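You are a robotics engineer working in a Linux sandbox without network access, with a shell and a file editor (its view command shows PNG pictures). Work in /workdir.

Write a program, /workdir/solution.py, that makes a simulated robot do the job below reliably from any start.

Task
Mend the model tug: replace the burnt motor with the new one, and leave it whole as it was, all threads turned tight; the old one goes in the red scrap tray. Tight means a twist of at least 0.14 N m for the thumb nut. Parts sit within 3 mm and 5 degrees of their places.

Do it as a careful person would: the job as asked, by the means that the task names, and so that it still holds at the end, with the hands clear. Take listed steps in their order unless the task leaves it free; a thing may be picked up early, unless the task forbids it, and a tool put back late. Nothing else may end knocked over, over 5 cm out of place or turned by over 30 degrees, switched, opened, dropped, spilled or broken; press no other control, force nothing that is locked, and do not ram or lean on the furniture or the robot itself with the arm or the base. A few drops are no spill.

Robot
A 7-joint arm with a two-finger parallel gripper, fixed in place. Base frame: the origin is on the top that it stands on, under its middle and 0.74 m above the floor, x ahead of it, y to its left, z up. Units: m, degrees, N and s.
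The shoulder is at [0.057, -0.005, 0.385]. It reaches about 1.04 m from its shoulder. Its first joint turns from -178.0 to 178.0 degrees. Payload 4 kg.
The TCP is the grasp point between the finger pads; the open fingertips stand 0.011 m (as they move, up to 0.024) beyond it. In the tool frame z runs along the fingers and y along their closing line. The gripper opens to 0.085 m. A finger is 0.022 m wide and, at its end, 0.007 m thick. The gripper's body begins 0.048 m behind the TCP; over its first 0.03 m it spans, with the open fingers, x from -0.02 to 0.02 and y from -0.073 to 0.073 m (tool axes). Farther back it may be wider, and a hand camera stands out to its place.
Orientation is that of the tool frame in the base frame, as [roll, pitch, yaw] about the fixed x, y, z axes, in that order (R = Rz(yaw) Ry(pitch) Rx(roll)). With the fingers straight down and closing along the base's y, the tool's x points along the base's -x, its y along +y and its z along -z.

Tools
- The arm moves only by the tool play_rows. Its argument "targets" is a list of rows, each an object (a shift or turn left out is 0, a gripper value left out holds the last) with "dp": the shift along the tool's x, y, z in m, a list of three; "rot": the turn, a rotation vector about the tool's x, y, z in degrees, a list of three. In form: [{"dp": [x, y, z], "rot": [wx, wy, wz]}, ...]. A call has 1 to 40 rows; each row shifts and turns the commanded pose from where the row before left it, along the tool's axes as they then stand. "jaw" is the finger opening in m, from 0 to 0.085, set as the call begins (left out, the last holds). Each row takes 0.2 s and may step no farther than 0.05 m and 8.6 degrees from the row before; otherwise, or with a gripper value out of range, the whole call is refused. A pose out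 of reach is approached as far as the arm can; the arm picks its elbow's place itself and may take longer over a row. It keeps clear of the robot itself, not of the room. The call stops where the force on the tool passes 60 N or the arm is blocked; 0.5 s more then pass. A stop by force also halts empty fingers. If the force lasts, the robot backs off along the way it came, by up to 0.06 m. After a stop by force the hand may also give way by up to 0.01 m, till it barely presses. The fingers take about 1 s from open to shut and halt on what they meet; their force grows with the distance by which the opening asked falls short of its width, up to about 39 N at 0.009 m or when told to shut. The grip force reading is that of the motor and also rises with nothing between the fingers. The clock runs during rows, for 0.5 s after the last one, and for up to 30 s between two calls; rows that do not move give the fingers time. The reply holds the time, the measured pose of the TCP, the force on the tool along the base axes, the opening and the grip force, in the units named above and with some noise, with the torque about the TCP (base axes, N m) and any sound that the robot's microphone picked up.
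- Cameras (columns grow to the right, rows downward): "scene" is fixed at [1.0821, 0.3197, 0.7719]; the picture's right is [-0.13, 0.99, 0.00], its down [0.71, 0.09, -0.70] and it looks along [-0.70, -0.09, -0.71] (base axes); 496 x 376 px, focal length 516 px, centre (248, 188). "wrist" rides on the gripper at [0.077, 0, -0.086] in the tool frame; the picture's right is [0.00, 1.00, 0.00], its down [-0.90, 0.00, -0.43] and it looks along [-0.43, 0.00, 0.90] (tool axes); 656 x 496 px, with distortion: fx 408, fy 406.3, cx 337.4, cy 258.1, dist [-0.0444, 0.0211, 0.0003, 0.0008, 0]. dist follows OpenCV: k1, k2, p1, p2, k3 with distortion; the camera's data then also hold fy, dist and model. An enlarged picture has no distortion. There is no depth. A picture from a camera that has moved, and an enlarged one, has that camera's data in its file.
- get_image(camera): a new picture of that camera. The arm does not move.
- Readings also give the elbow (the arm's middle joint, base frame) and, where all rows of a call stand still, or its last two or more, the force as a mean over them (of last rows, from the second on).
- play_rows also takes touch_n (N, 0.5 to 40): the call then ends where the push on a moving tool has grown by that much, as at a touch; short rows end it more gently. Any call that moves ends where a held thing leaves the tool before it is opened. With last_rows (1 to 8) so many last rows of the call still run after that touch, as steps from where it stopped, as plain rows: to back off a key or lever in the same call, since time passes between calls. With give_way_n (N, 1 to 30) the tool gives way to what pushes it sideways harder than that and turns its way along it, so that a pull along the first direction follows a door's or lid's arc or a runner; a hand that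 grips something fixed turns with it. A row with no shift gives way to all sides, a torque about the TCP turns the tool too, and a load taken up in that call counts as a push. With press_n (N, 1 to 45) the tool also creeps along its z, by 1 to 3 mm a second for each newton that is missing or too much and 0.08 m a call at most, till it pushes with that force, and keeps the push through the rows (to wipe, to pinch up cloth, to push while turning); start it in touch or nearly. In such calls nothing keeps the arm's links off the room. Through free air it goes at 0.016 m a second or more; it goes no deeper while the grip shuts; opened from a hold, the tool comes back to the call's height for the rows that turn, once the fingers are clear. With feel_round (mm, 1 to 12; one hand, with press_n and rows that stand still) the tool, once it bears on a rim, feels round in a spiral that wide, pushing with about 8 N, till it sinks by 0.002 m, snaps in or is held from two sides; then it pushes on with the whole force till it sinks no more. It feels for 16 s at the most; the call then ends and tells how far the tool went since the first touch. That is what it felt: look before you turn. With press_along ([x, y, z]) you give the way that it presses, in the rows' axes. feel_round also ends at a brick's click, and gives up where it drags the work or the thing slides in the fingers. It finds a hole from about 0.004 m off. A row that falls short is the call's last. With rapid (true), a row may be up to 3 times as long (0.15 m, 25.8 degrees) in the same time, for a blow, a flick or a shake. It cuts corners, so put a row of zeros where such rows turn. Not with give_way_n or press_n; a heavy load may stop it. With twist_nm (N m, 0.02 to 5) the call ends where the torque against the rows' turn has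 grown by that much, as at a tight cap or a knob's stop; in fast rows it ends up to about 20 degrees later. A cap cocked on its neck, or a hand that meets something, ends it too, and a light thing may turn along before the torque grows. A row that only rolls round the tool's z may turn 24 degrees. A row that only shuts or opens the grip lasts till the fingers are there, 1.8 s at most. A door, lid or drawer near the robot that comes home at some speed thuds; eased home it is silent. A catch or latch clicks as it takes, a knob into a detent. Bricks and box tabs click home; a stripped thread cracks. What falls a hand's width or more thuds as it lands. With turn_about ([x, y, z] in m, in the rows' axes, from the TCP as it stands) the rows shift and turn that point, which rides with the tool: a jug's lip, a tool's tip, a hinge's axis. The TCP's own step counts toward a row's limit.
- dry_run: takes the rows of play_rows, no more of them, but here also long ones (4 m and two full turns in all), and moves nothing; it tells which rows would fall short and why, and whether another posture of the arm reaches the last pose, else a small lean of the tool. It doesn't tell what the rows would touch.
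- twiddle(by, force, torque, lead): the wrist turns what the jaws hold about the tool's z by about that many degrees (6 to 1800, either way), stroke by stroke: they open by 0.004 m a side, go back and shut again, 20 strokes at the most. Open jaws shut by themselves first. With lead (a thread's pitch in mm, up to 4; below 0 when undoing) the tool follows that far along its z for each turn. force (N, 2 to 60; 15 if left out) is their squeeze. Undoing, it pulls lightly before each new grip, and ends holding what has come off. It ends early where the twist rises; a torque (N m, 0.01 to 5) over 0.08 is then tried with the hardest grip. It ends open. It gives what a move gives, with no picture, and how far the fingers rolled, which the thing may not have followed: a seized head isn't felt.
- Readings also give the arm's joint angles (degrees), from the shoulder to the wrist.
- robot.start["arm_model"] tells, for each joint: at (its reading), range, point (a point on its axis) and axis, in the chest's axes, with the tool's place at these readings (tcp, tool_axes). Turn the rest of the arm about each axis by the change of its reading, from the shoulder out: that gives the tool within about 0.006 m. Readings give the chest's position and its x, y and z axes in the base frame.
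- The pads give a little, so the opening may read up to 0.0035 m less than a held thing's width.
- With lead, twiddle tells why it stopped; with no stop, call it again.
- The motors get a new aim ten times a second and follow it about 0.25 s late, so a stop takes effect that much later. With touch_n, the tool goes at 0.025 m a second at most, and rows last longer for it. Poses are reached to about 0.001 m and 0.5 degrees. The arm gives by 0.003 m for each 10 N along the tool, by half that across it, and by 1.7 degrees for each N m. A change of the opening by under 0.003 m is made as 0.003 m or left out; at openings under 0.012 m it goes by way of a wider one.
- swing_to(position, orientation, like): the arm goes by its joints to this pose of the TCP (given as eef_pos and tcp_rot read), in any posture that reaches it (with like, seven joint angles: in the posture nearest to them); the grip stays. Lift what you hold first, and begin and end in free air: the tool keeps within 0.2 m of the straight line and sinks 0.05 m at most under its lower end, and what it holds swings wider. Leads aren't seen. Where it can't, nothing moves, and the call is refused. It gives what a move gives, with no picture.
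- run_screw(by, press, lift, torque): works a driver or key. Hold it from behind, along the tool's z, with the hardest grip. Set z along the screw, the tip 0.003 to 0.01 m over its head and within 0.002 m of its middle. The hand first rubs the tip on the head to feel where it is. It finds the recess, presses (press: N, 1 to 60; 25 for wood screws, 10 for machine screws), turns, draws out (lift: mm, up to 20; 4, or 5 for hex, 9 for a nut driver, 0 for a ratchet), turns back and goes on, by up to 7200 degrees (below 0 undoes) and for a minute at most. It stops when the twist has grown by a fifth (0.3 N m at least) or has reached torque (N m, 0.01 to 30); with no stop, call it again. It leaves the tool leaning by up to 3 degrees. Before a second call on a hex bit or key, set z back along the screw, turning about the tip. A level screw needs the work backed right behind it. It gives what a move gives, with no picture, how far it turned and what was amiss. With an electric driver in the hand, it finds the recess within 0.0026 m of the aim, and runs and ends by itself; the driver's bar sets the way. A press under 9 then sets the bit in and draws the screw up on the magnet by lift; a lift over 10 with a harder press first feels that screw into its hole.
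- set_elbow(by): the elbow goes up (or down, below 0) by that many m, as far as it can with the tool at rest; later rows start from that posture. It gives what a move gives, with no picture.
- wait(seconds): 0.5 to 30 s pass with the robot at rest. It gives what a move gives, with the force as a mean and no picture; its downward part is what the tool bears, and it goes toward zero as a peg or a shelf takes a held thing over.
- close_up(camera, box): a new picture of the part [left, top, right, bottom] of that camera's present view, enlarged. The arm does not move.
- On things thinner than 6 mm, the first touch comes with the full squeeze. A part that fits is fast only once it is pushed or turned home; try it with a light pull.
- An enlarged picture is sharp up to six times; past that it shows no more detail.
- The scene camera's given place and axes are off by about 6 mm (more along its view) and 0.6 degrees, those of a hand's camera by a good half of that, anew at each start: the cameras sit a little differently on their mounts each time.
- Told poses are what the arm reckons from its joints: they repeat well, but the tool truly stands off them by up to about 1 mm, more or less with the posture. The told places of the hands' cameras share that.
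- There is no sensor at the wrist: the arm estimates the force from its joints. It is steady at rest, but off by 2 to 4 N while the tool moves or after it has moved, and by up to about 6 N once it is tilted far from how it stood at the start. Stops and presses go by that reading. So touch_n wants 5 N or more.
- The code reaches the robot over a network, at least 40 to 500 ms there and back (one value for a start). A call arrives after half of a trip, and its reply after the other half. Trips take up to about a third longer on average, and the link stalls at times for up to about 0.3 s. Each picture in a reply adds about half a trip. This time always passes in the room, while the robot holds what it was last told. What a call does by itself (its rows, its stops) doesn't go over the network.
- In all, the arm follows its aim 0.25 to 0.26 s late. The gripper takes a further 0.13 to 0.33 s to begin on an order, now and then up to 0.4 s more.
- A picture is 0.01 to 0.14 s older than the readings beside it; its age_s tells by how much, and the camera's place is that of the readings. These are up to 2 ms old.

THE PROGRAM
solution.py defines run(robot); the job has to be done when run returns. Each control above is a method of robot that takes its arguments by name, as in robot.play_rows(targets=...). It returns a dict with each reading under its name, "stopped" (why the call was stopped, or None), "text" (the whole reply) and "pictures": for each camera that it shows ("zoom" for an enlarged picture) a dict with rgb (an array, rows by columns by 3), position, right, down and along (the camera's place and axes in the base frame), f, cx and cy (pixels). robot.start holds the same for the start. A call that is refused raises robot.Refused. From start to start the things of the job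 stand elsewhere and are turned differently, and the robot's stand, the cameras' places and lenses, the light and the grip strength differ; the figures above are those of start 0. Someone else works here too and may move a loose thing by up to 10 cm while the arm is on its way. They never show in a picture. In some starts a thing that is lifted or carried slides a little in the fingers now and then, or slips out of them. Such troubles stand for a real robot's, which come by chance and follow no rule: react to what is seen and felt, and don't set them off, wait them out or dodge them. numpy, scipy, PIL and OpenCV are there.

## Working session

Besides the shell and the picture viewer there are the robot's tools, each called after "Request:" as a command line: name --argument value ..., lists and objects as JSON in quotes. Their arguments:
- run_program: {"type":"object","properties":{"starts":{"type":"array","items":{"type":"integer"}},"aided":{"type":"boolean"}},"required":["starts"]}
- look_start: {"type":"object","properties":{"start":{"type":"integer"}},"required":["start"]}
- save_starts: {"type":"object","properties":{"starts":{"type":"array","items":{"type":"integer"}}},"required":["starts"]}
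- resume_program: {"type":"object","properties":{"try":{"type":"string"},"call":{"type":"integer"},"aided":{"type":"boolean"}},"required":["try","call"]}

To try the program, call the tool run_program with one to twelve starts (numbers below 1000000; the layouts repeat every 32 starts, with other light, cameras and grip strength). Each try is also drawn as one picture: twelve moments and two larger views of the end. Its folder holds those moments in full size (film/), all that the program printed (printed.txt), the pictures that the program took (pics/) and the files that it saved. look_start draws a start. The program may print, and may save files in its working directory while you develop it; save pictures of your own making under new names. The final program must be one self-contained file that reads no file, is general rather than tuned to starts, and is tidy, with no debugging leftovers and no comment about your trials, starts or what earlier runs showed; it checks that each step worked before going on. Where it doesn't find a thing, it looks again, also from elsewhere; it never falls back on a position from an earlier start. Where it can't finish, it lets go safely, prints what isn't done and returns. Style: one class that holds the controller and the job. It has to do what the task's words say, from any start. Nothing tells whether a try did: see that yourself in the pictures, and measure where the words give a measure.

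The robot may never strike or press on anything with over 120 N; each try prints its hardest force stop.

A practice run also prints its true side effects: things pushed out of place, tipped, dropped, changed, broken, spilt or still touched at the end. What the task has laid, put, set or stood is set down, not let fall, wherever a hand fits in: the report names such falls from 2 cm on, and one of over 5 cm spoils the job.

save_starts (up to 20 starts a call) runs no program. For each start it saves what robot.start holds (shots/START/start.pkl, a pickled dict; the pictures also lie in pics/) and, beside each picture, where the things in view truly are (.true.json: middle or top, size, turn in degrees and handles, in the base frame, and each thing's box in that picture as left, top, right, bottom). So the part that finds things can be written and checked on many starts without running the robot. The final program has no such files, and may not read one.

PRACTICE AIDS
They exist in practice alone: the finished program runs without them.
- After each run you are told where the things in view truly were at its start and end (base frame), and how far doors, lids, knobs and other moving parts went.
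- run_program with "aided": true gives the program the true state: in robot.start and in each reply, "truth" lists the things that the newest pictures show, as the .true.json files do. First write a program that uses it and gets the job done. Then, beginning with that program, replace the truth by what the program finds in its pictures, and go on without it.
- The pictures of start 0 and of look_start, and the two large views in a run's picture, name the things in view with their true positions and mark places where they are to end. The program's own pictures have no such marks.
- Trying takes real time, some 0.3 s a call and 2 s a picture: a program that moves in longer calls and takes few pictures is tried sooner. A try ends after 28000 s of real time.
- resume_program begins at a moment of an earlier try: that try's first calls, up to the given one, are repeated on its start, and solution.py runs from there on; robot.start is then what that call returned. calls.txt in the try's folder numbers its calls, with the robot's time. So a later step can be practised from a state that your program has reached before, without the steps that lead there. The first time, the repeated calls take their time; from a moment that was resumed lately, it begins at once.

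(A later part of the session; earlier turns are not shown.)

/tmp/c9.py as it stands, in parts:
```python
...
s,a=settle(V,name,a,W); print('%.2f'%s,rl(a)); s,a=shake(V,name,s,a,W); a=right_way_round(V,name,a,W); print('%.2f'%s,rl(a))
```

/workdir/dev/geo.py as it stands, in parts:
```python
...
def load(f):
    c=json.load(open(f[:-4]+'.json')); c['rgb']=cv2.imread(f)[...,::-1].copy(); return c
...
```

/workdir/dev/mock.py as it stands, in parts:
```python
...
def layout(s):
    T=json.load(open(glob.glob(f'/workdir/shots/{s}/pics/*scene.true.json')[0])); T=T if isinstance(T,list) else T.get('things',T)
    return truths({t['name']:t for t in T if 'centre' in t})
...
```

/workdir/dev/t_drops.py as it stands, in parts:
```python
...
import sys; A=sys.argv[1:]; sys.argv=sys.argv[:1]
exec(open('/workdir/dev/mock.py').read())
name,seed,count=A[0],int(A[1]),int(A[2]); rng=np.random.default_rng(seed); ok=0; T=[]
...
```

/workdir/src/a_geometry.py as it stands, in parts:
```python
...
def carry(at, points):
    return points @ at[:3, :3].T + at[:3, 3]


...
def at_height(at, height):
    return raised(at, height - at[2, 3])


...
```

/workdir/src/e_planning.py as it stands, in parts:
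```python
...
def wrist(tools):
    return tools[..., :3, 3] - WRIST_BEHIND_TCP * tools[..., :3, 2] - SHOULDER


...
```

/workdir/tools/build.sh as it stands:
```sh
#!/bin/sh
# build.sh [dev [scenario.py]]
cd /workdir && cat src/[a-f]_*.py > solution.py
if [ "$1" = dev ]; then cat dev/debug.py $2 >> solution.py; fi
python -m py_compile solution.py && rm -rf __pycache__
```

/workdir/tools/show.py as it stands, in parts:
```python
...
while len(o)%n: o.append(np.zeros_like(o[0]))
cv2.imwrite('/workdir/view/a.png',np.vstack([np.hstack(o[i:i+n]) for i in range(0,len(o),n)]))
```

View /workdir/runs/051_start1009/film.png

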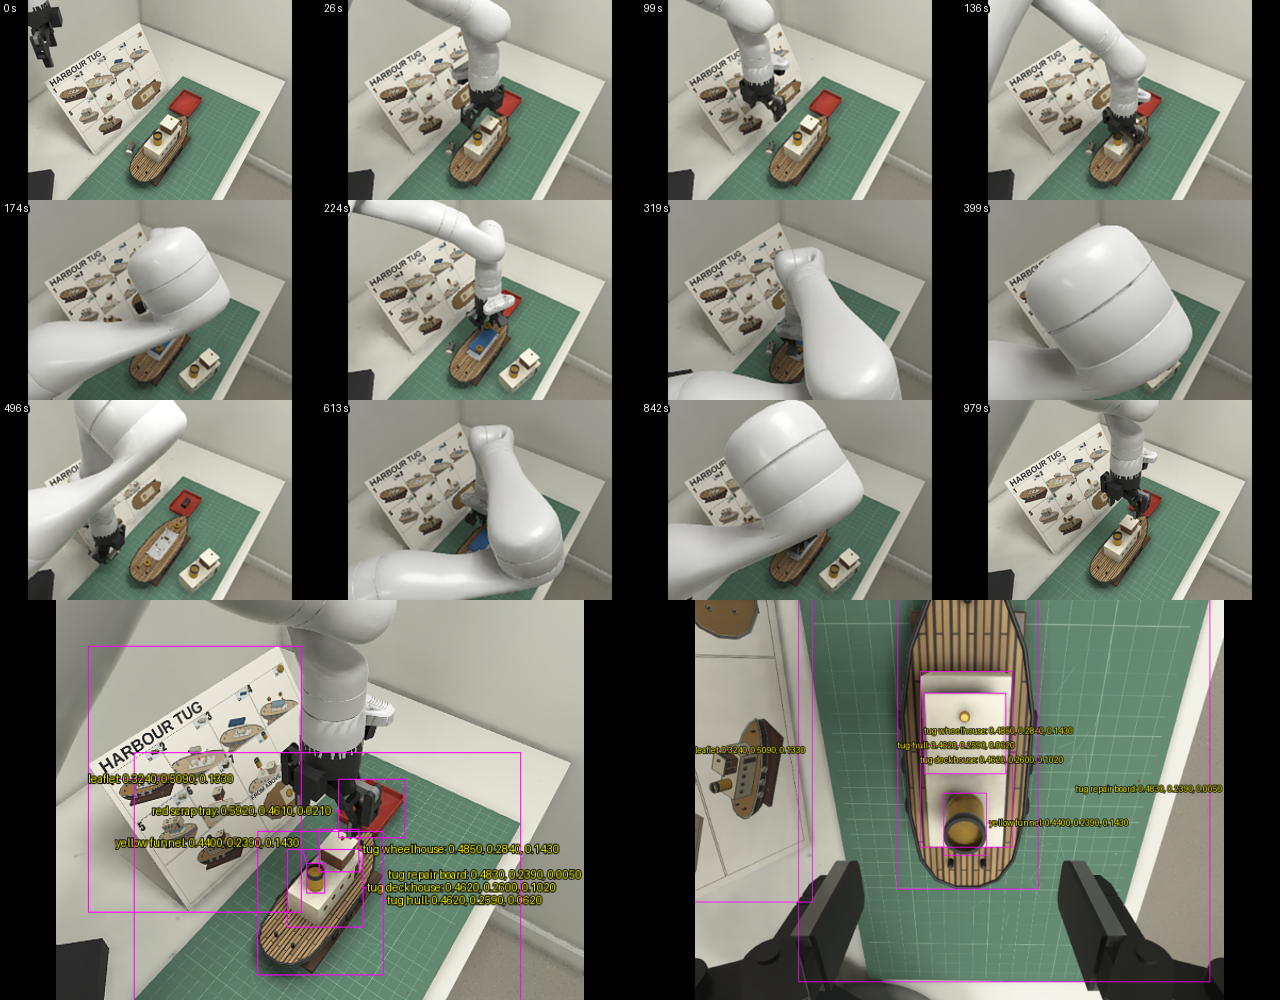

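```bash
cd /workdir && for d in runs/051_*; do echo "$d: $(tr '\n' ' ' < $d/printed.txt)"; done; tail -5 runs/051_start1009/calls.txt
```

```text
runs/051_start1000: The tug is mended. 
runs/051_start1001: The tug is mended. 
runs/051_start1002: The tug is mended. 
runs/051_start1003: The tug is mended. 
runs/051_start1004: The tug is mended. 
runs/051_start1005: Trying again: the aft nut slipped out of the fingers. The tug is mended. 
runs/051_start1006: Trying again: the clamp is not where it was. Trying again: the clamp slipped out of the fingers. The tug is mended. 
runs/051_start1007: The tug is mended. 
runs/051_start1008: Trying again: the clamp is not where it was. The tug is mended. 
runs/051_start1009: The tug is mended. 
runs/051_start1010: The tug is mended. 
runs/051_start1011: The tug is mended. 
587 974.6 s play_rows
588 975.9 s play_rows
589 977.1 s play_rows
590 977.3 s get_image
591 979.3 s play_rows
```

```bash
cd /workdir && cat > tools/ends.py <<'E'
import sys,glob,cv2,numpy as np
# ends.py run : final scene view of every start of a run
o=[]
for d in sorted(glob.glob(f'/workdir/runs/{sys.argv[1]}_*')):
    im=cv2.imread(d+'/film.png'); c=np.hstack([im[400:600,668:932],im[400:600,988:1252]])
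    c=cv2.resize(c,None,fx=1.2,fy=1.2,interpolation=cv2.INTER_CUBIC); cv2.putText(c,d.split('start')[1],(3,16),0,0.6,(255,0,255),2); o.append(c)
while len(o)%3: o.append(np.zeros_like(o[0]))
cv2.imwrite('/workdir/view/a.png',np.vstack([np.hstack(o[i:i+3]) for i in range(0,len(o),3)]))
E
python tools/ends.py 051
```

```text
(no output)
```

View /workdir/view/a.png

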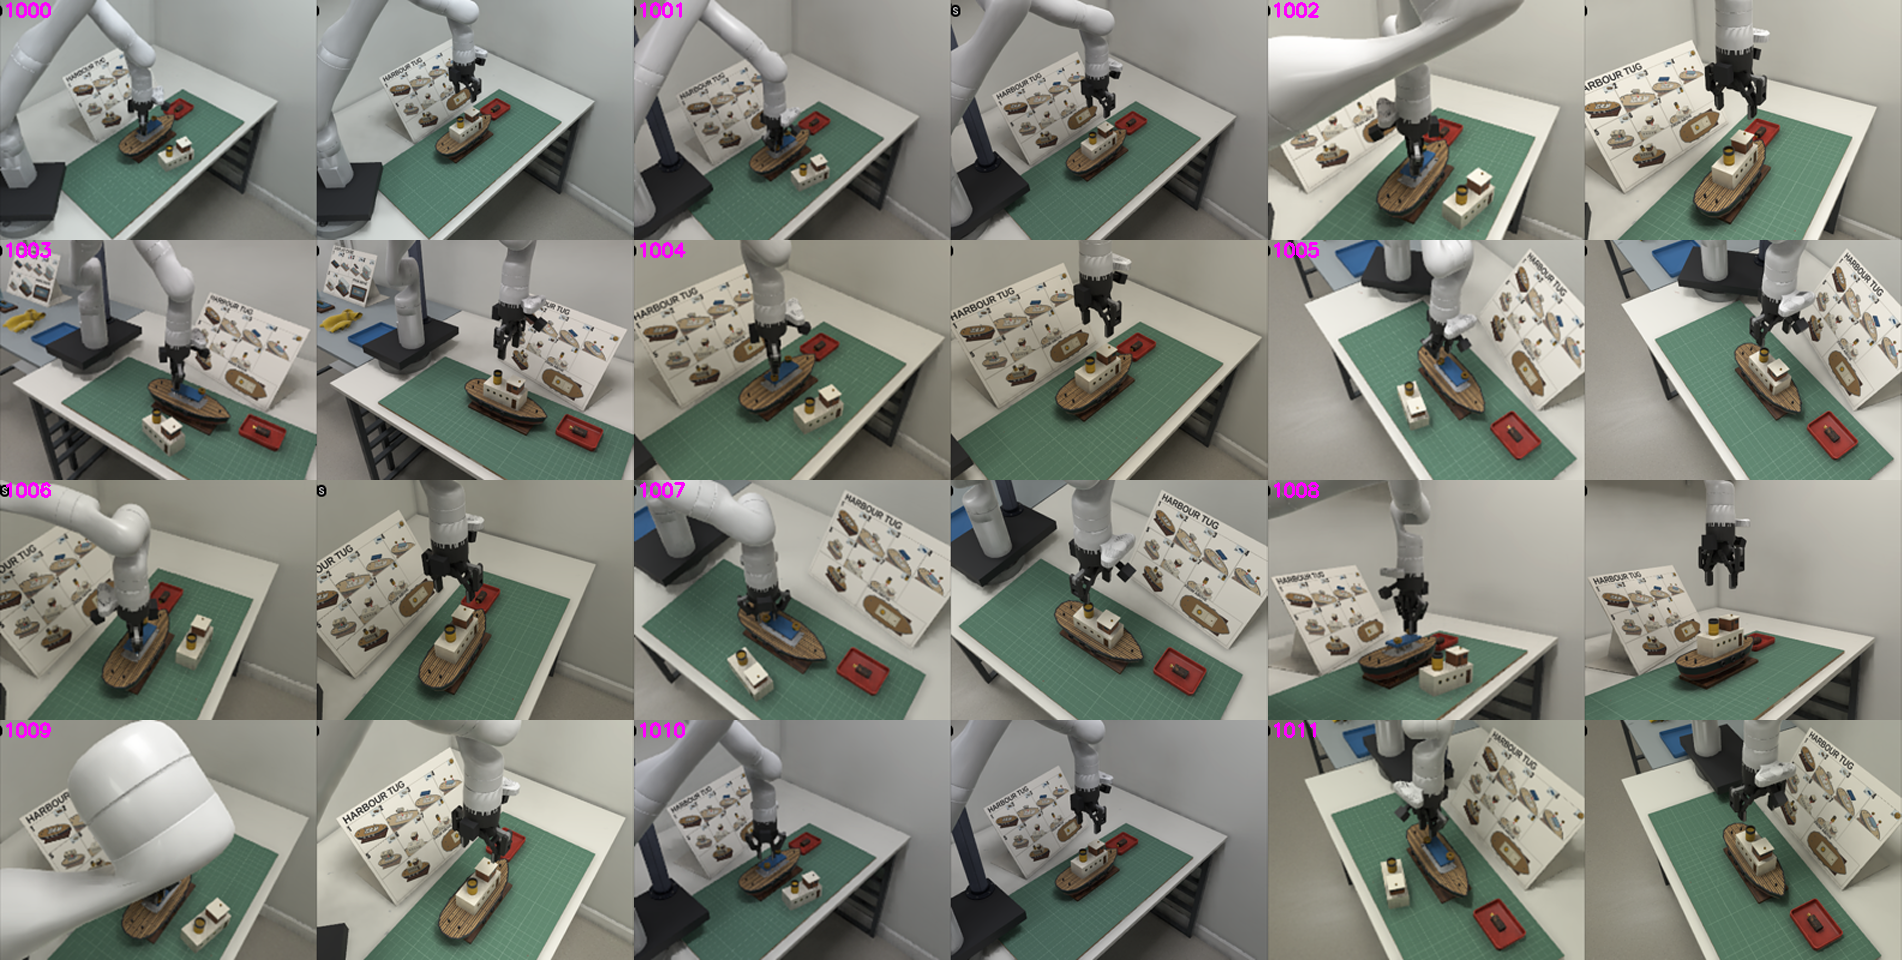

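Request:
run_program --starts '[1012,1013,1014,1015,1016,1017,1018,1019,1020,1021,1022,1023]'

```text
start 1012: the program ran to its end; ended at 907 s after 580 calls; force stops 0; side effects: none; picture: runs/052_start1012/film.png
truly, at the start (base frame, m): new motor middle [0.002, 0.331, 0.02], turned -162.0 degrees; tug deckhouse middle [0.093, 0.51, 0.102], turned 90.0 degrees; tug wheelhouse middle [0.093, 0.544, 0.143], turned 90.0 degrees; yellow funnel middle [0.093, 0.48, 0.143], turned 90.0 degrees; tug tray top [0.043, 0.745, 0.014], turned 90.0 degrees; tug hull middle [0.093, 0.51, 0.062], turned 90.0 degrees; leaflet middle [-0.211, 0.585, 0.133], turned 84.0 degrees; tug repair board middle [0.123, 0.51, 0.005], turned 90.0 degrees
truly, at the end (base frame, m): tug deckhouse middle [0.093, 0.51, 0.102], turned 90.0 degrees; tug wheelhouse middle [0.093, 0.544, 0.143], turned 90.0 degrees; yellow funnel middle [0.093, 0.48, 0.143], turned 90.0 degrees; burnt motor middle [0.043, 0.741, 0.024], turned 90.0 degrees; tug tray top [0.043, 0.745, 0.014], turned 90.0 degrees; tug hull middle [0.093, 0.51, 0.062], turned 90.0 degrees; tug repair board middle [0.123, 0.51, 0.005], turned 90.0 degrees; red scrap tray middle [0.043, 0.745, 0.021], turned 90.0 degrees; leaflet middle [-0.211, 0.585, 0.133], turned 84.0 degrees
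The tug is mended.

start 1013: the program ran to its end; ended at 939 s after 577 calls; force stops 0; side effects: none; picture: runs/052_start1013/film.png
truly, at the start (base frame, m): new motor middle [0.238, 0.162, 0.02], turned 109.0 degrees; tug deckhouse middle [0.426, 0.295, 0.102], turned 45.0 degrees; tug wheelhouse middle [0.45, 0.319, 0.143], turned 45.0 degrees; yellow funnel middle [0.405, 0.274, 0.143], turned 45.0 degrees; tug tray top [0.557, 0.496, 0.014], turned 45.0 degrees; leaflet middle [0.268, 0.527, 0.133], turned 49.0 degrees
truly, at the end (base frame, m): tug deckhouse middle [0.428, 0.293, 0.102], turned 45.0 degrees; tug wheelhouse middle [0.452, 0.317, 0.143], turned 45.0 degrees; yellow funnel middle [0.407, 0.272, 0.143], turned 45.0 degrees; burnt motor middle [0.555, 0.494, 0.024], turned 45.0 degrees; tug tray top [0.557, 0.496, 0.014], turned 45.0 degrees; tug hull middle [0.428, 0.293, 0.062], turned 45.0 degrees; tug repair board middle [0.448, 0.273, 0.005], turned 45.0 degrees; leaflet middle [0.268, 0.527, 0.133], turned 49.0 degrees; red scrap tray middle [0.557, 0.496, 0.021], turned 45.0 degrees
The tug is mended.

start 1014: the program ran to its end; ended at 911 s after 562 calls; force stops 0; side effects: none; picture: runs/052_start1014/film.png
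truly, at the start (base frame, m): new motor middle [0.35, 0.061, 0.02], turned 61.0 degrees; tug deckhouse middle [0.51, -0.043, 0.102], turned 0.0 degrees; tug wheelhouse middle [0.544, -0.043, 0.143], turned 0.0 degrees; yellow funnel middle [0.48, -0.043, 0.143], turned 0.0 degrees; tug tray top [0.745, 0.007, 0.014], turned 0.0 degrees; leaflet middle [0.532, 0.271, 0.133], turned -2.0 degrees; tug hull middle [0.51, -0.043, 0.062], turned 0.0 degrees; tug repair board middle [0.51, -0.073, 0.005], turned 0.0 degrees
truly, at the end (base frame, m): tug deckhouse middle [0.511, -0.045, 0.102], turned 1.0 degrees; tug wheelhouse middle [0.545, -0.044, 0.143], turned 1.0 degrees; yellow funnel middle [0.481, -0.045, 0.143], turned 1.0 degrees; burnt motor middle [0.742, 0.007, 0.024], turned 0.0 degrees; tug tray top [0.746, 0.007, 0.014], turned 0.0 degrees; tug hull middle [0.511, -0.045, 0.062], turned 1.0 degrees; tug repair board middle [0.511, -0.073, 0.005], turned 0.0 degrees; red scrap tray middle [0.746, 0.007, 0.021], turned 0.0 degrees; leaflet middle [0.532, 0.271, 0.133], turned -2.0 degrees
The tug is mended.

start 1015: the program ran to its end; ended at 995 s after 558 calls; force stops 0; side effects: none; picture: runs/052_start1015/film.png
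truly, at the start (base frame, m): new motor middle [0.341, 0.283, 0.02], turned 104.0 degrees; tug deckhouse middle [0.462, 0.26, 0.102], turned 45.0 degrees; tug wheelhouse middle [0.486, 0.284, 0.143], turned 45.0 degrees; yellow funnel middle [0.44, 0.238, 0.143], turned 45.0 degrees; tug tray top [0.592, 0.461, 0.014], turned 45.0 degrees
truly, at the end (base frame, m): tug deckhouse middle [0.462, 0.26, 0.102], turned 45.0 degrees; tug wheelhouse middle [0.486, 0.284, 0.143], turned 45.0 degrees; yellow funnel middle [0.441, 0.239, 0.143], turned 45.0 degrees; burnt motor middle [0.591, 0.459, 0.024], turned 45.0 degrees; tug tray top [0.593, 0.461, 0.014], turned 45.0 degrees; tug hull middle [0.462, 0.26, 0.062], turned 45.0 degrees; tug repair board middle [0.483, 0.239, 0.005], turned 45.0 degrees; leaflet middle [0.248, 0.466, 0.133], turned 35.0 degrees; red scrap tray middle [0.593, 0.461, 0.021], turned 45.0 degrees
The tug is mended.

start 1016: the program ran to its end; ended at 1036 s after 609 calls; force stops 0; side effects: none; picture: runs/052_start1016/film.png
truly, at the start (base frame, m): new motor middle [0.198, 0.354, 0.02], turned -177.0 degrees; tug deckhouse middle [0.093, 0.51, 0.102], turned 90.0 degrees; tug wheelhouse middle [0.093, 0.544, 0.143], turned 90.0 degrees; yellow funnel middle [0.093, 0.48, 0.143], turned 90.0 degrees; tug tray top [0.043, 0.745, 0.014], turned 90.0 degrees; tug hull middle [0.093, 0.51, 0.062], turned 90.0 degrees; tug repair board middle [0.123, 0.51, 0.005], turned 90.0 degrees; leaflet middle [-0.206, 0.626, 0.133], turned 91.0 degrees
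truly, at the end (base frame, m): tug deckhouse middle [0.093, 0.51, 0.102], turned 90.0 degrees; tug wheelhouse middle [0.093, 0.544, 0.143], turned 90.0 degrees; yellow funnel middle [0.093, 0.48, 0.143], turned 90.0 degrees; burnt motor middle [0.041, 0.741, 0.024], turned 89.0 degrees; tug tray top [0.041, 0.745, 0.014], turned 89.0 degrees; tug hull middle [0.093, 0.51, 0.062], turned 90.0 degrees; tug repair board middle [0.123, 0.51, 0.005], turned 90.0 degrees; red scrap tray middle [0.041, 0.745, 0.021], turned 89.0 degrees; leaflet middle [-0.206, 0.626, 0.133], turned 91.0 degrees
Trying again: the clamp slipped out of the fingers.
The tug is mended.

start 1017: the program ran to its end; ended at 1286 s after 707 calls; force stops 0; side effects: none; picture: runs/052_start1017/film.png
truly, at the start (base frame, m): new motor middle [0.323, 0.263, 0.02], turned 148.0 degrees; tug deckhouse middle [0.462, 0.26, 0.102], turned 45.0 degrees; tug wheelhouse middle [0.486, 0.284, 0.143], turned 45.0 degrees; yellow funnel middle [0.44, 0.238, 0.143], turned 45.0 degrees; tug tray top [0.592, 0.461, 0.014], turned 45.0 degrees; tug hull middle [0.462, 0.26, 0.062], turned 45.0 degrees
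truly, at the end (base frame, m): tug deckhouse middle [0.462, 0.261, 0.102], turned 45.0 degrees; tug wheelhouse middle [0.486, 0.284, 0.143], turned 45.0 degrees; yellow funnel middle [0.441, 0.239, 0.143], turned 45.0 degrees; burnt motor middle [0.59, 0.458, 0.024], turned 45.0 degrees; tug tray top [0.593, 0.462, 0.014], turned 45.0 degrees; tug hull middle [0.462, 0.26, 0.062], turned 45.0 degrees; tug repair board middle [0.483, 0.239, 0.005], turned 45.0 degrees; leaflet middle [0.233, 0.425, 0.133], turned 51.0 degrees; red scrap tray middle [0.593, 0.462, 0.021], turned 45.0 degrees
Trying again: the aft nut slipped out of the fingers.
Trying again: the hull is not where it was.
Trying again: the hull is not where it was.
Trying again: the aft nut is not where it was.
The tug is mended.

start 1018: the program ran to its end; ended at 928 s after 569 calls; force stops 0; side effects: none; picture: runs/052_start1018/film.png
truly, at the start (base frame, m): new motor middle [0.273, -0.113, 0.02], turned -61.0 degrees; tug deckhouse middle [0.51, -0.043, 0.102], turned 0.0 degrees; tug wheelhouse middle [0.544, -0.043, 0.143], turned 0.0 degrees; yellow funnel middle [0.48, -0.043, 0.143], turned 0.0 degrees; tug tray top [0.745, 0.007, 0.014], turned 0.0 degrees; tug hull middle [0.51, -0.043, 0.062], turned 0.0 degrees; tug repair board middle [0.51, -0.073, 0.005], turned 0.0 degrees; red scrap tray middle [0.745, 0.007, 0.021], turned 0.0 degrees; leaflet middle [0.604, 0.222, 0.133], turned 2.0 degrees
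truly, at the end (base frame, m): tug deckhouse middle [0.51, -0.044, 0.102], turned 1.0 degrees; tug wheelhouse middle [0.544, -0.043, 0.143], turned 1.0 degrees; yellow funnel middle [0.48, -0.044, 0.143], turned 1.0 degrees; burnt motor middle [0.742, 0.007, 0.024], turned 0.0 degrees; tug tray top [0.746, 0.007, 0.014], turned 0.0 degrees; tug hull middle [0.51, -0.044, 0.062], turned 1.0 degrees; tug repair board middle [0.51, -0.073, 0.005], turned 0.0 degrees; leaflet middle [0.604, 0.222, 0.133], turned 2.0 degrees; red scrap tray middle [0.746, 0.007, 0.021], turned 0.0 degrees
The tug is mended.

start 1019: the program ran to its end; ended at 954 s after 577 calls; force stops 0; side effects: none; picture: runs/052_start1019/film.png
truly, at the start (base frame, m): new motor middle [0.047, 0.501, 0.02], turned -65.0 degrees; tug deckhouse middle [0.143, 0.51, 0.102], turned 90.0 degrees; tug wheelhouse middle [0.143, 0.544, 0.143], turned 90.0 degrees; yellow funnel middle [0.143, 0.48, 0.143], turned 90.0 degrees; tug tray top [0.093, 0.745, 0.014], turned 90.0 degrees
truly, at the end (base frame, m): tug deckhouse middle [0.144, 0.511, 0.102], turned 90.0 degrees; tug wheelhouse middle [0.144, 0.545, 0.143], turned 90.0 degrees; yellow funnel middle [0.144, 0.481, 0.143], turned 90.0 degrees; burnt motor middle [0.094, 0.741, 0.024], turned 90.0 degrees; tug tray top [0.093, 0.746, 0.014], turned 90.0 degrees; tug hull middle [0.144, 0.511, 0.062], turned 90.0 degrees; tug repair board middle [0.173, 0.511, 0.005], turned 90.0 degrees; leaflet middle [-0.154, 0.486, 0.133], turned 98.0 degrees; red scrap tray middle [0.093, 0.746, 0.021], turned 90.0 degrees
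The tug is mended.

start 1020: the program ran to its end; ended at 950 s after 564 calls; force stops 0; side effects: none; picture: runs/052_start1020/film.png
truly, at the start (base frame, m): new motor middle [0.211, 0.307, 0.02], turned -44.0 degrees; tug deckhouse middle [0.143, 0.51, 0.102], turned 90.0 degrees; tug wheelhouse middle [0.143, 0.544, 0.143], turned 90.0 degrees; yellow funnel middle [0.143, 0.48, 0.143], turned 90.0 degrees; tug tray top [0.093, 0.745, 0.014], turned 90.0 degrees; leaflet middle [-0.153, 0.544, 0.133], turned 87.0 degrees; tug hull middle [0.143, 0.51, 0.062], turned 90.0 degrees
truly, at the end (base frame, m): tug deckhouse middle [0.143, 0.511, 0.102], turned 90.0 degrees; tug wheelhouse middle [0.143, 0.545, 0.143], turned 90.0 degrees; yellow funnel middle [0.143, 0.481, 0.143], turned 90.0 degrees; burnt motor middle [0.093, 0.74, 0.024], turned 90.0 degrees; tug tray top [0.093, 0.745, 0.014], turned 90.0 degrees; tug hull middle [0.144, 0.51, 0.062], turned 90.0 degrees; tug repair board middle [0.173, 0.51, 0.005], turned 90.0 degrees; leaflet middle [-0.153, 0.544, 0.133], turned 87.0 degrees; red scrap tray middle [0.093, 0.745, 0.021], turned 90.0 degrees
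The tug is mended.

start 1021: the program ran to its end; ended at 1062 s after 593 calls; force stops 0; side effects: none; picture: runs/052_start1021/film.png
truly, at the start (base frame, m): new motor middle [0.054, 0.474, 0.02], turned -99.0 degrees; tug deckhouse middle [0.143, 0.51, 0.102], turned 90.0 degrees; tug wheelhouse middle [0.143, 0.544, 0.143], turned 90.0 degrees; yellow funnel middle [0.143, 0.48, 0.143], turned 90.0 degrees; tug tray top [0.093, 0.745, 0.014], turned 90.0 degrees; tug hull middle [0.143, 0.51, 0.062], turned 90.0 degrees; tug repair board middle [0.173, 0.51, 0.005], turned 90.0 degrees
truly, at the end (base frame, m): tug deckhouse middle [0.144, 0.51, 0.102], turned 90.0 degrees; tug wheelhouse middle [0.144, 0.544, 0.143], turned 90.0 degrees; yellow funnel middle [0.144, 0.48, 0.143], turned 90.0 degrees; burnt motor middle [0.093, 0.74, 0.024], turned 90.0 degrees; tug tray top [0.093, 0.745, 0.014], turned 90.0 degrees; tug hull middle [0.144, 0.51, 0.062], turned 90.0 degrees; tug repair board middle [0.173, 0.51, 0.005], turned 90.0 degrees; red scrap tray middle [0.093, 0.745, 0.021], turned 90.0 degrees; leaflet middle [-0.169, 0.593, 0.133], turned 91.0 degrees
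The tug is mended.

start 1022: the program ran to its end; ended at 1021 s after 567 calls; force stops 0; side effects: none; picture: runs/052_start1022/film.png
truly, at the start (base frame, m): new motor middle [0.361, 0.082, 0.02], turned -34.0 degrees; tug deckhouse middle [0.462, 0.26, 0.102], turned 45.0 degrees; tug wheelhouse middle [0.486, 0.284, 0.143], turned 45.0 degrees; yellow funnel middle [0.44, 0.238, 0.143], turned 45.0 degrees; tug tray top [0.592, 0.461, 0.014], turned 45.0 degrees; tug hull middle [0.462, 0.26, 0.062], turned 45.0 degrees; tug repair board middle [0.483, 0.238, 0.005], turned 45.0 degrees
truly, at the end (base frame, m): tug deckhouse middle [0.463, 0.259, 0.102], turned 46.0 degrees; tug wheelhouse middle [0.487, 0.284, 0.143], turned 45.0 degrees; yellow funnel middle [0.442, 0.238, 0.143], turned 45.0 degrees; burnt motor middle [0.59, 0.459, 0.024], turned 45.0 degrees; tug tray top [0.593, 0.462, 0.014], turned 45.0 degrees; tug hull middle [0.463, 0.259, 0.062], turned 45.0 degrees; tug repair board middle [0.483, 0.239, 0.005], turned 45.0 degrees; red scrap tray middle [0.593, 0.462, 0.021], turned 45.0 degrees; leaflet middle [0.25, 0.482, 0.133], turned 48.0 degrees
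The tug is mended.

start 1023: the program ran to its end; ended at 1005 s after 562 calls; force stops 0; side effects: none; picture: runs/052_start1023/film.png
truly, at the start (base frame, m): new motor middle [0.439, 0.093, 0.02], turned 84.0 degrees; tug deckhouse middle [0.462, 0.26, 0.102], turned 45.0 degrees; tug wheelhouse middle [0.486, 0.284, 0.143], turned 45.0 degrees; yellow funnel middle [0.44, 0.238, 0.143], turned 45.0 degrees; tug tray top [0.592, 0.461, 0.014], turned 45.0 degrees; tug hull middle [0.462, 0.26, 0.062], turned 45.0 degrees; tug repair board middle [0.483, 0.238, 0.005], turned 45.0 degrees; leaflet middle [0.295, 0.559, 0.133], turned 63.0 degrees; red scrap tray middle [0.592, 0.461, 0.021], turned 45.0 degrees
truly, at the end (base frame, m): tug deckhouse middle [0.462, 0.26, 0.102], turned 45.0 degrees; tug wheelhouse middle [0.486, 0.283, 0.143], turned 45.0 degrees; yellow funnel middle [0.441, 0.238, 0.143], turned 45.0 degrees; burnt motor middle [0.59, 0.458, 0.024], turned 45.0 degrees; tug tray top [0.593, 0.461, 0.014], turned 45.0 degrees; tug hull middle [0.462, 0.26, 0.062], turned 45.0 degrees; tug repair board middle [0.483, 0.239, 0.005], turned 45.0 degrees; red scrap tray middle [0.593, 0.461, 0.021], turned 45.0 degrees; leaflet middle [0.295, 0.559, 0.133], turned 63.0 degrees
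Trying again: the deckhouse stops 5 mm short of its place.
The tug is mended.
```

```bash
cd /workdir; ls runs/052_start1012/pics | wc -l; ls runs/052_start1012/pics | tail -6; cat runs/052_start1012/pics/$(ls runs/052_start1012/pics | grep json | tail -1)
```

```text
184
616_wrist.json
616_wrist.png
622_wrist.json
622_wrist.png
627_wrist.json
627_wrist.png
{"position": [0.0935, 0.5865, 0.2844], "right": [1.0, 0.0021, -0.0043], "down": [0.0037, -0.9027, 0.4304], "along": [-0.003, -0.4304, -0.9026], "f": 408.0, "cx": 337.4, "cy": 258.1, "fy": 406.3, "dist": [-0.0444, 0.0211, 0.0003, 0.0008, 0], "model": "radial", "age_s": 0.04}
```

```bash
cd /workdir && cat > tools/inside.py <<'E'
import sys; RUN=sys.argv[1]; sys.argv=sys.argv[:1]
exec(open('/workdir/dev/mock.py').read())
# inside.py run : per start, the bed just before the clamp goes back and the last clear look at clamp and nuts
tiles=[]
for d in sorted(glob.glob(f'/workdir/runs/{RUN}_*')):
    s=int(d.split('start')[1]); H=at_height(layout(s%32)['deckhouse'],0); seq=[]
    for f in sorted(glob.glob(d+'/pics/*wrist.json'),key=lambda f:int(f.split('/')[-1].split('_')[0])):
        c=json.load(open(f)); M=np.array([c['right'],c['down'],c['along']])
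        def pr(p):
            q=(carry(H,np.array(p,float))-c['position'])@M.T; return q[...,:2]/q[...,2:]*c['f']+(c['cx'],c['cy']),q[...,2]
        u,z=pr([0,0,.1]); ends=pr([[.055,.015,.11],[-.055,-.015,.11]])[0]
        if not(0.1<z<0.25 and (ends>0).all() and (ends<(656,440)).all()): continue
        im=cv2.imread(f[:-4]+'png'); px=pr([[x,y,.103] for x in (-.02,0,.02) for y in(-.01,0,.01)])[0].astype(int)
        b,g,r=im[px[:,1],px[:,0]].T.astype(float); blue=(b>1.5*r+8).mean()
        side=pr([[x,y,.075] for x in(-.045,.045) for y in(-.015,0,.015)])[0].astype(int).clip(0,(655,495))
        seq.append(SimpleNamespace(f=f,im=im,u=u,z=z,blue=blue,off=np.linalg.norm((carry(inverse(H),np.array(c['position']))[:2]-(0.077,0)))))
    last=[q for q in seq if q.blue>0.85][-1]; k=seq.index(last) if False else [i for i,q in enumerate(seq) if q is last][0]
    run=0
    while not(seq[k].blue==0 and seq[k].off<0.02 and seq[k].z<0.17 and seq[k-1].blue==0): k-=1
    for q in (seq[k],last):
        h=int(0.062*408/q.z); c=cv2.resize(cv2.getRectSubPix(q.im,(2*h,2*h),tuple(map(float,q.u))),(320,320),interpolation=cv2.INTER_CUBIC)
        cv2.putText(c,'%d #%s'%(s,q.f.split('/')[-1].split('_')[0]),(3,16),0,0.55,(255,0,255),2); tiles.append(c)
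while len(tiles)%6: tiles.append(np.zeros_like(tiles[0]))
cv2.imwrite('/workdir/view/a.png',np.vstack([np.hstack(tiles[i:i+6]) for i in range(0,len(tiles),6)]))
E
python tools/inside.py 052
```

```text
Traceback (most recent call last):
  File "/workdir/tools/inside.py", line 19, in <module>
    while not(seq[k].blue==0 and seq[k].off<0.02 and seq[k].z<0.17 and seq[k-1].blue==0): k-=1
              ~~~^^^
IndexError: list index out of range
```

View /workdir/view/a.png

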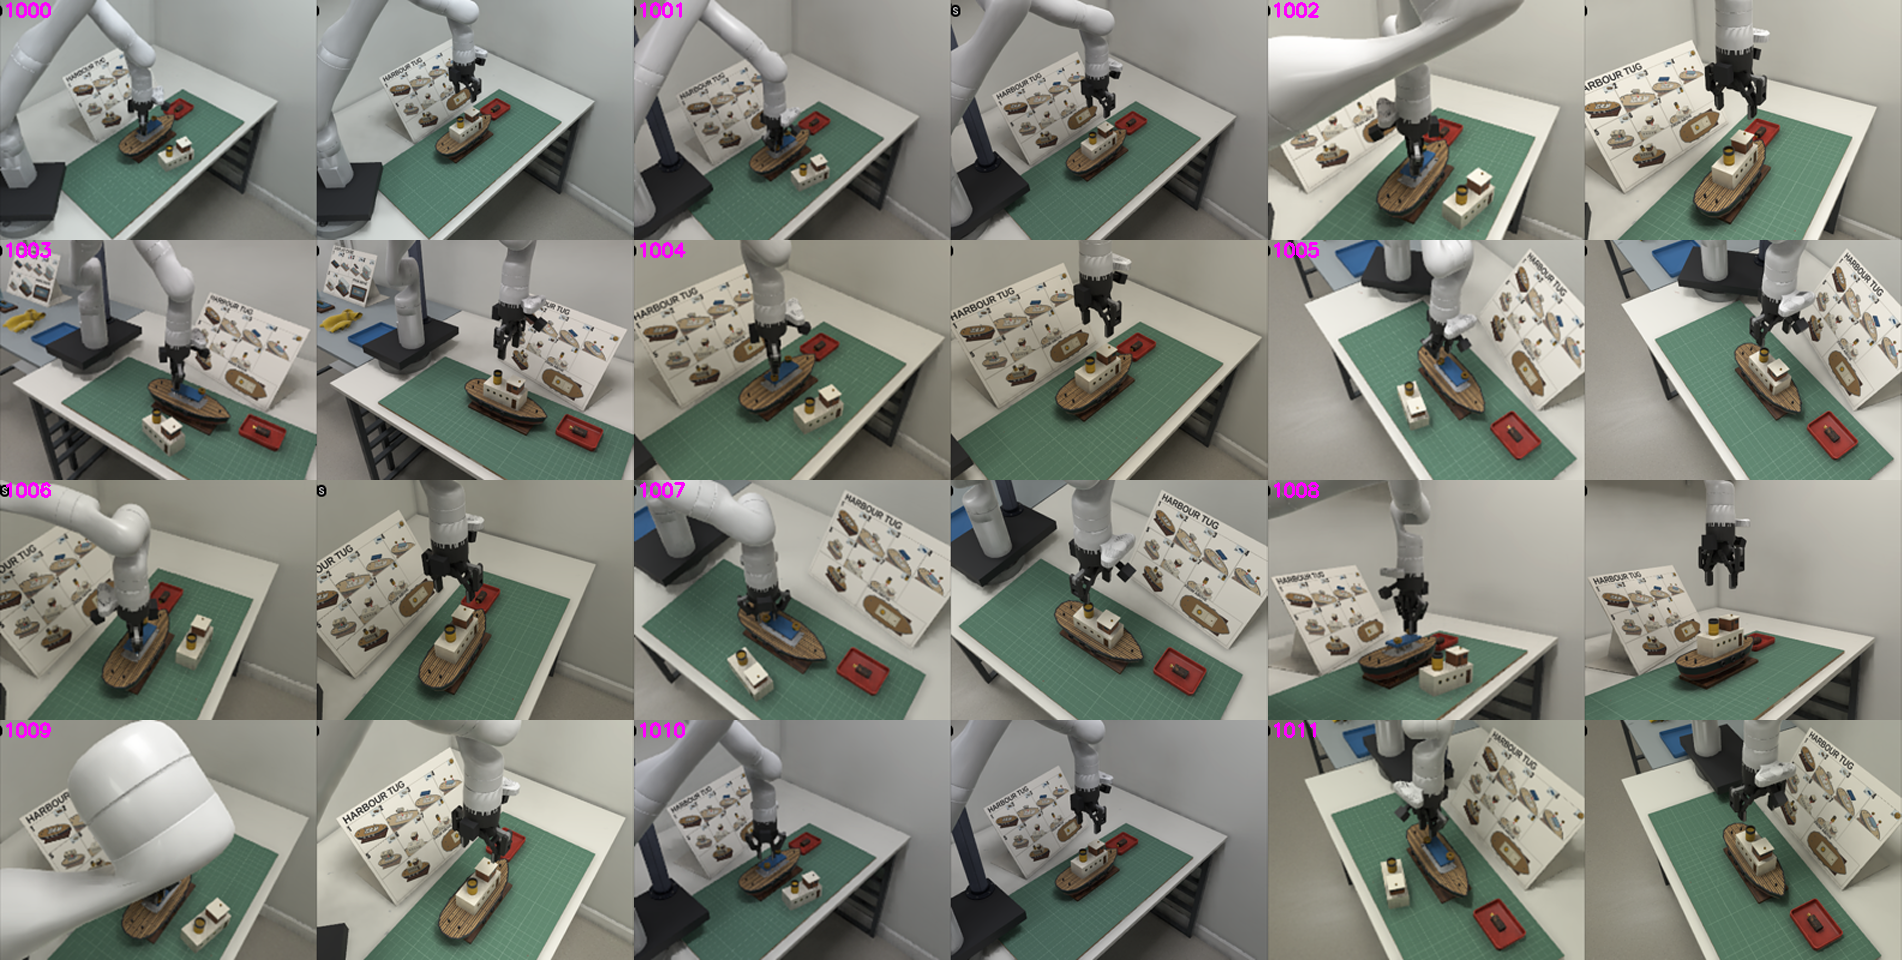

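```bash
cd /workdir && rm view/a.png && python - <<'E'
s=open('tools/inside.py').read()
a=s.index("    last=[q"); b=s.index("    for q in (seq[k],last)")
s=s[:a]+'''    k=max(i for i,q in enumerate(seq) if q.blue>0.75); last=seq[k]
    while k and not(seq[k].blue==0 and seq[k].off<0.03): k-=1
'''+s[b:]
s=s.replace("0.1<z<0.25","0.08<z<0.25").replace("(656,440)","(656,496)")
open('tools/inside.py','w').write(s)
E
python tools/inside.py 052 && ls view/a.png
```

```text
view/a.png
```

View /workdir/view/a.png

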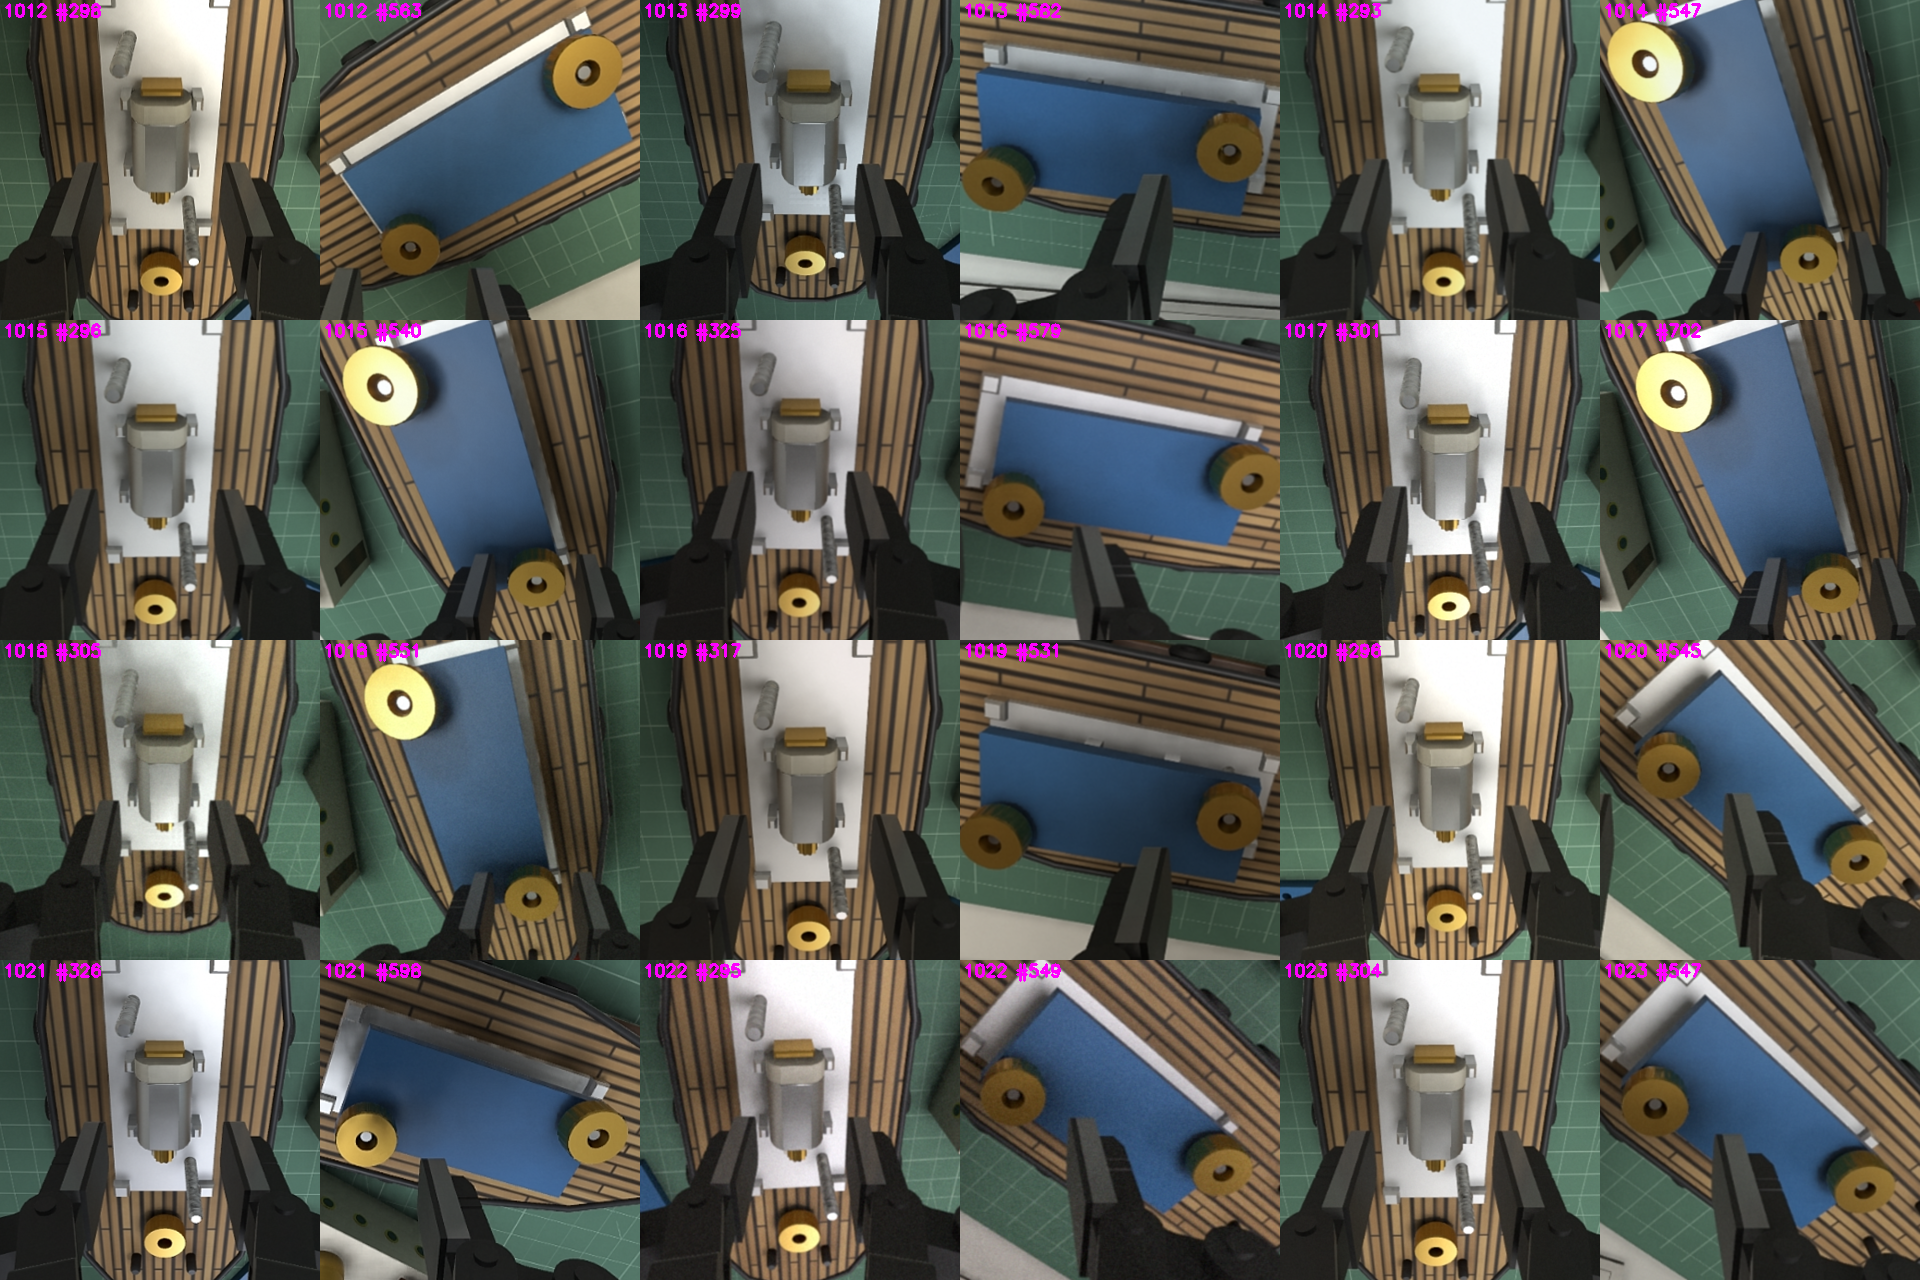

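```bash
cd /workdir && cp solution.py final_051.py; tail -62 runs/052_start1017/calls.txt | awk '{printf "%s:%s:%s ", $1,$2,substr($4,1,4)}'; echo; echo; sed -n 300,470p runs/052_start1017/calls.txt | awk '{d=$2-p; p=$2; if (d>7 || $4=="wait") printf "%s:%s:%s(+%.0f) ", $1,$2,substr($4,1,4),d}'
```

```text
646:1199.5:play 647:1201.0:play 648:1201.3:get_ 649:1203.0:play 650:1205.4:play 651:1209.0:play 652:1209.4:get_ 653:1211.0:play 654:1211.9:play 655:1213.5:play 656:1214.5:play 657:1215.5:play 658:1216.5:play 659:1217.5:play 660:1218.5:play 661:1219.5:play 662:1220.5:play 663:1221.5:play 664:1222.4:play 665:1223.4:play 666:1224.4:play 667:1225.5:play 668:1227.2:play 669:1228.1:play 670:1229.3:play 671:1230.9:play 672:1231.2:get_ 673:1232.8:play 674:1235.2:play 675:1238.1:play 676:1238.4:get_ 677:1240.6:play 678:1241.6:play 679:1242.5:play 680:1244.0:play 681:1245.0:play 682:1245.3:dry_ 683:1246.3:play 684:1253.1:play 685:1254.1:play 686:1254.4:get_ 687:1255.8:play 688:1256.8:play 689:1260.8:play 690:1261.8:play 691:1262.7:play 692:1263.7:play 693:1265.7:play 694:1266.0:get_ 695:1268.3:play 696:1269.9:play 697:1272.0:play 698:1272.2:get_ 699:1273.5:play 700:1276.3:play 701:1276.6:get_ 702:1277.9:play 703:1280.1:play 704:1281.7:play 705:1283.0:play 706:1283.3:get_ 707:1285.6:play 

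300:603.7:play(+604) 405:780.3:wait(+2) 419:810.1:dry_(+8) 437:857.7:dry_(+18) 455:904.7:dry_(+18) 
```

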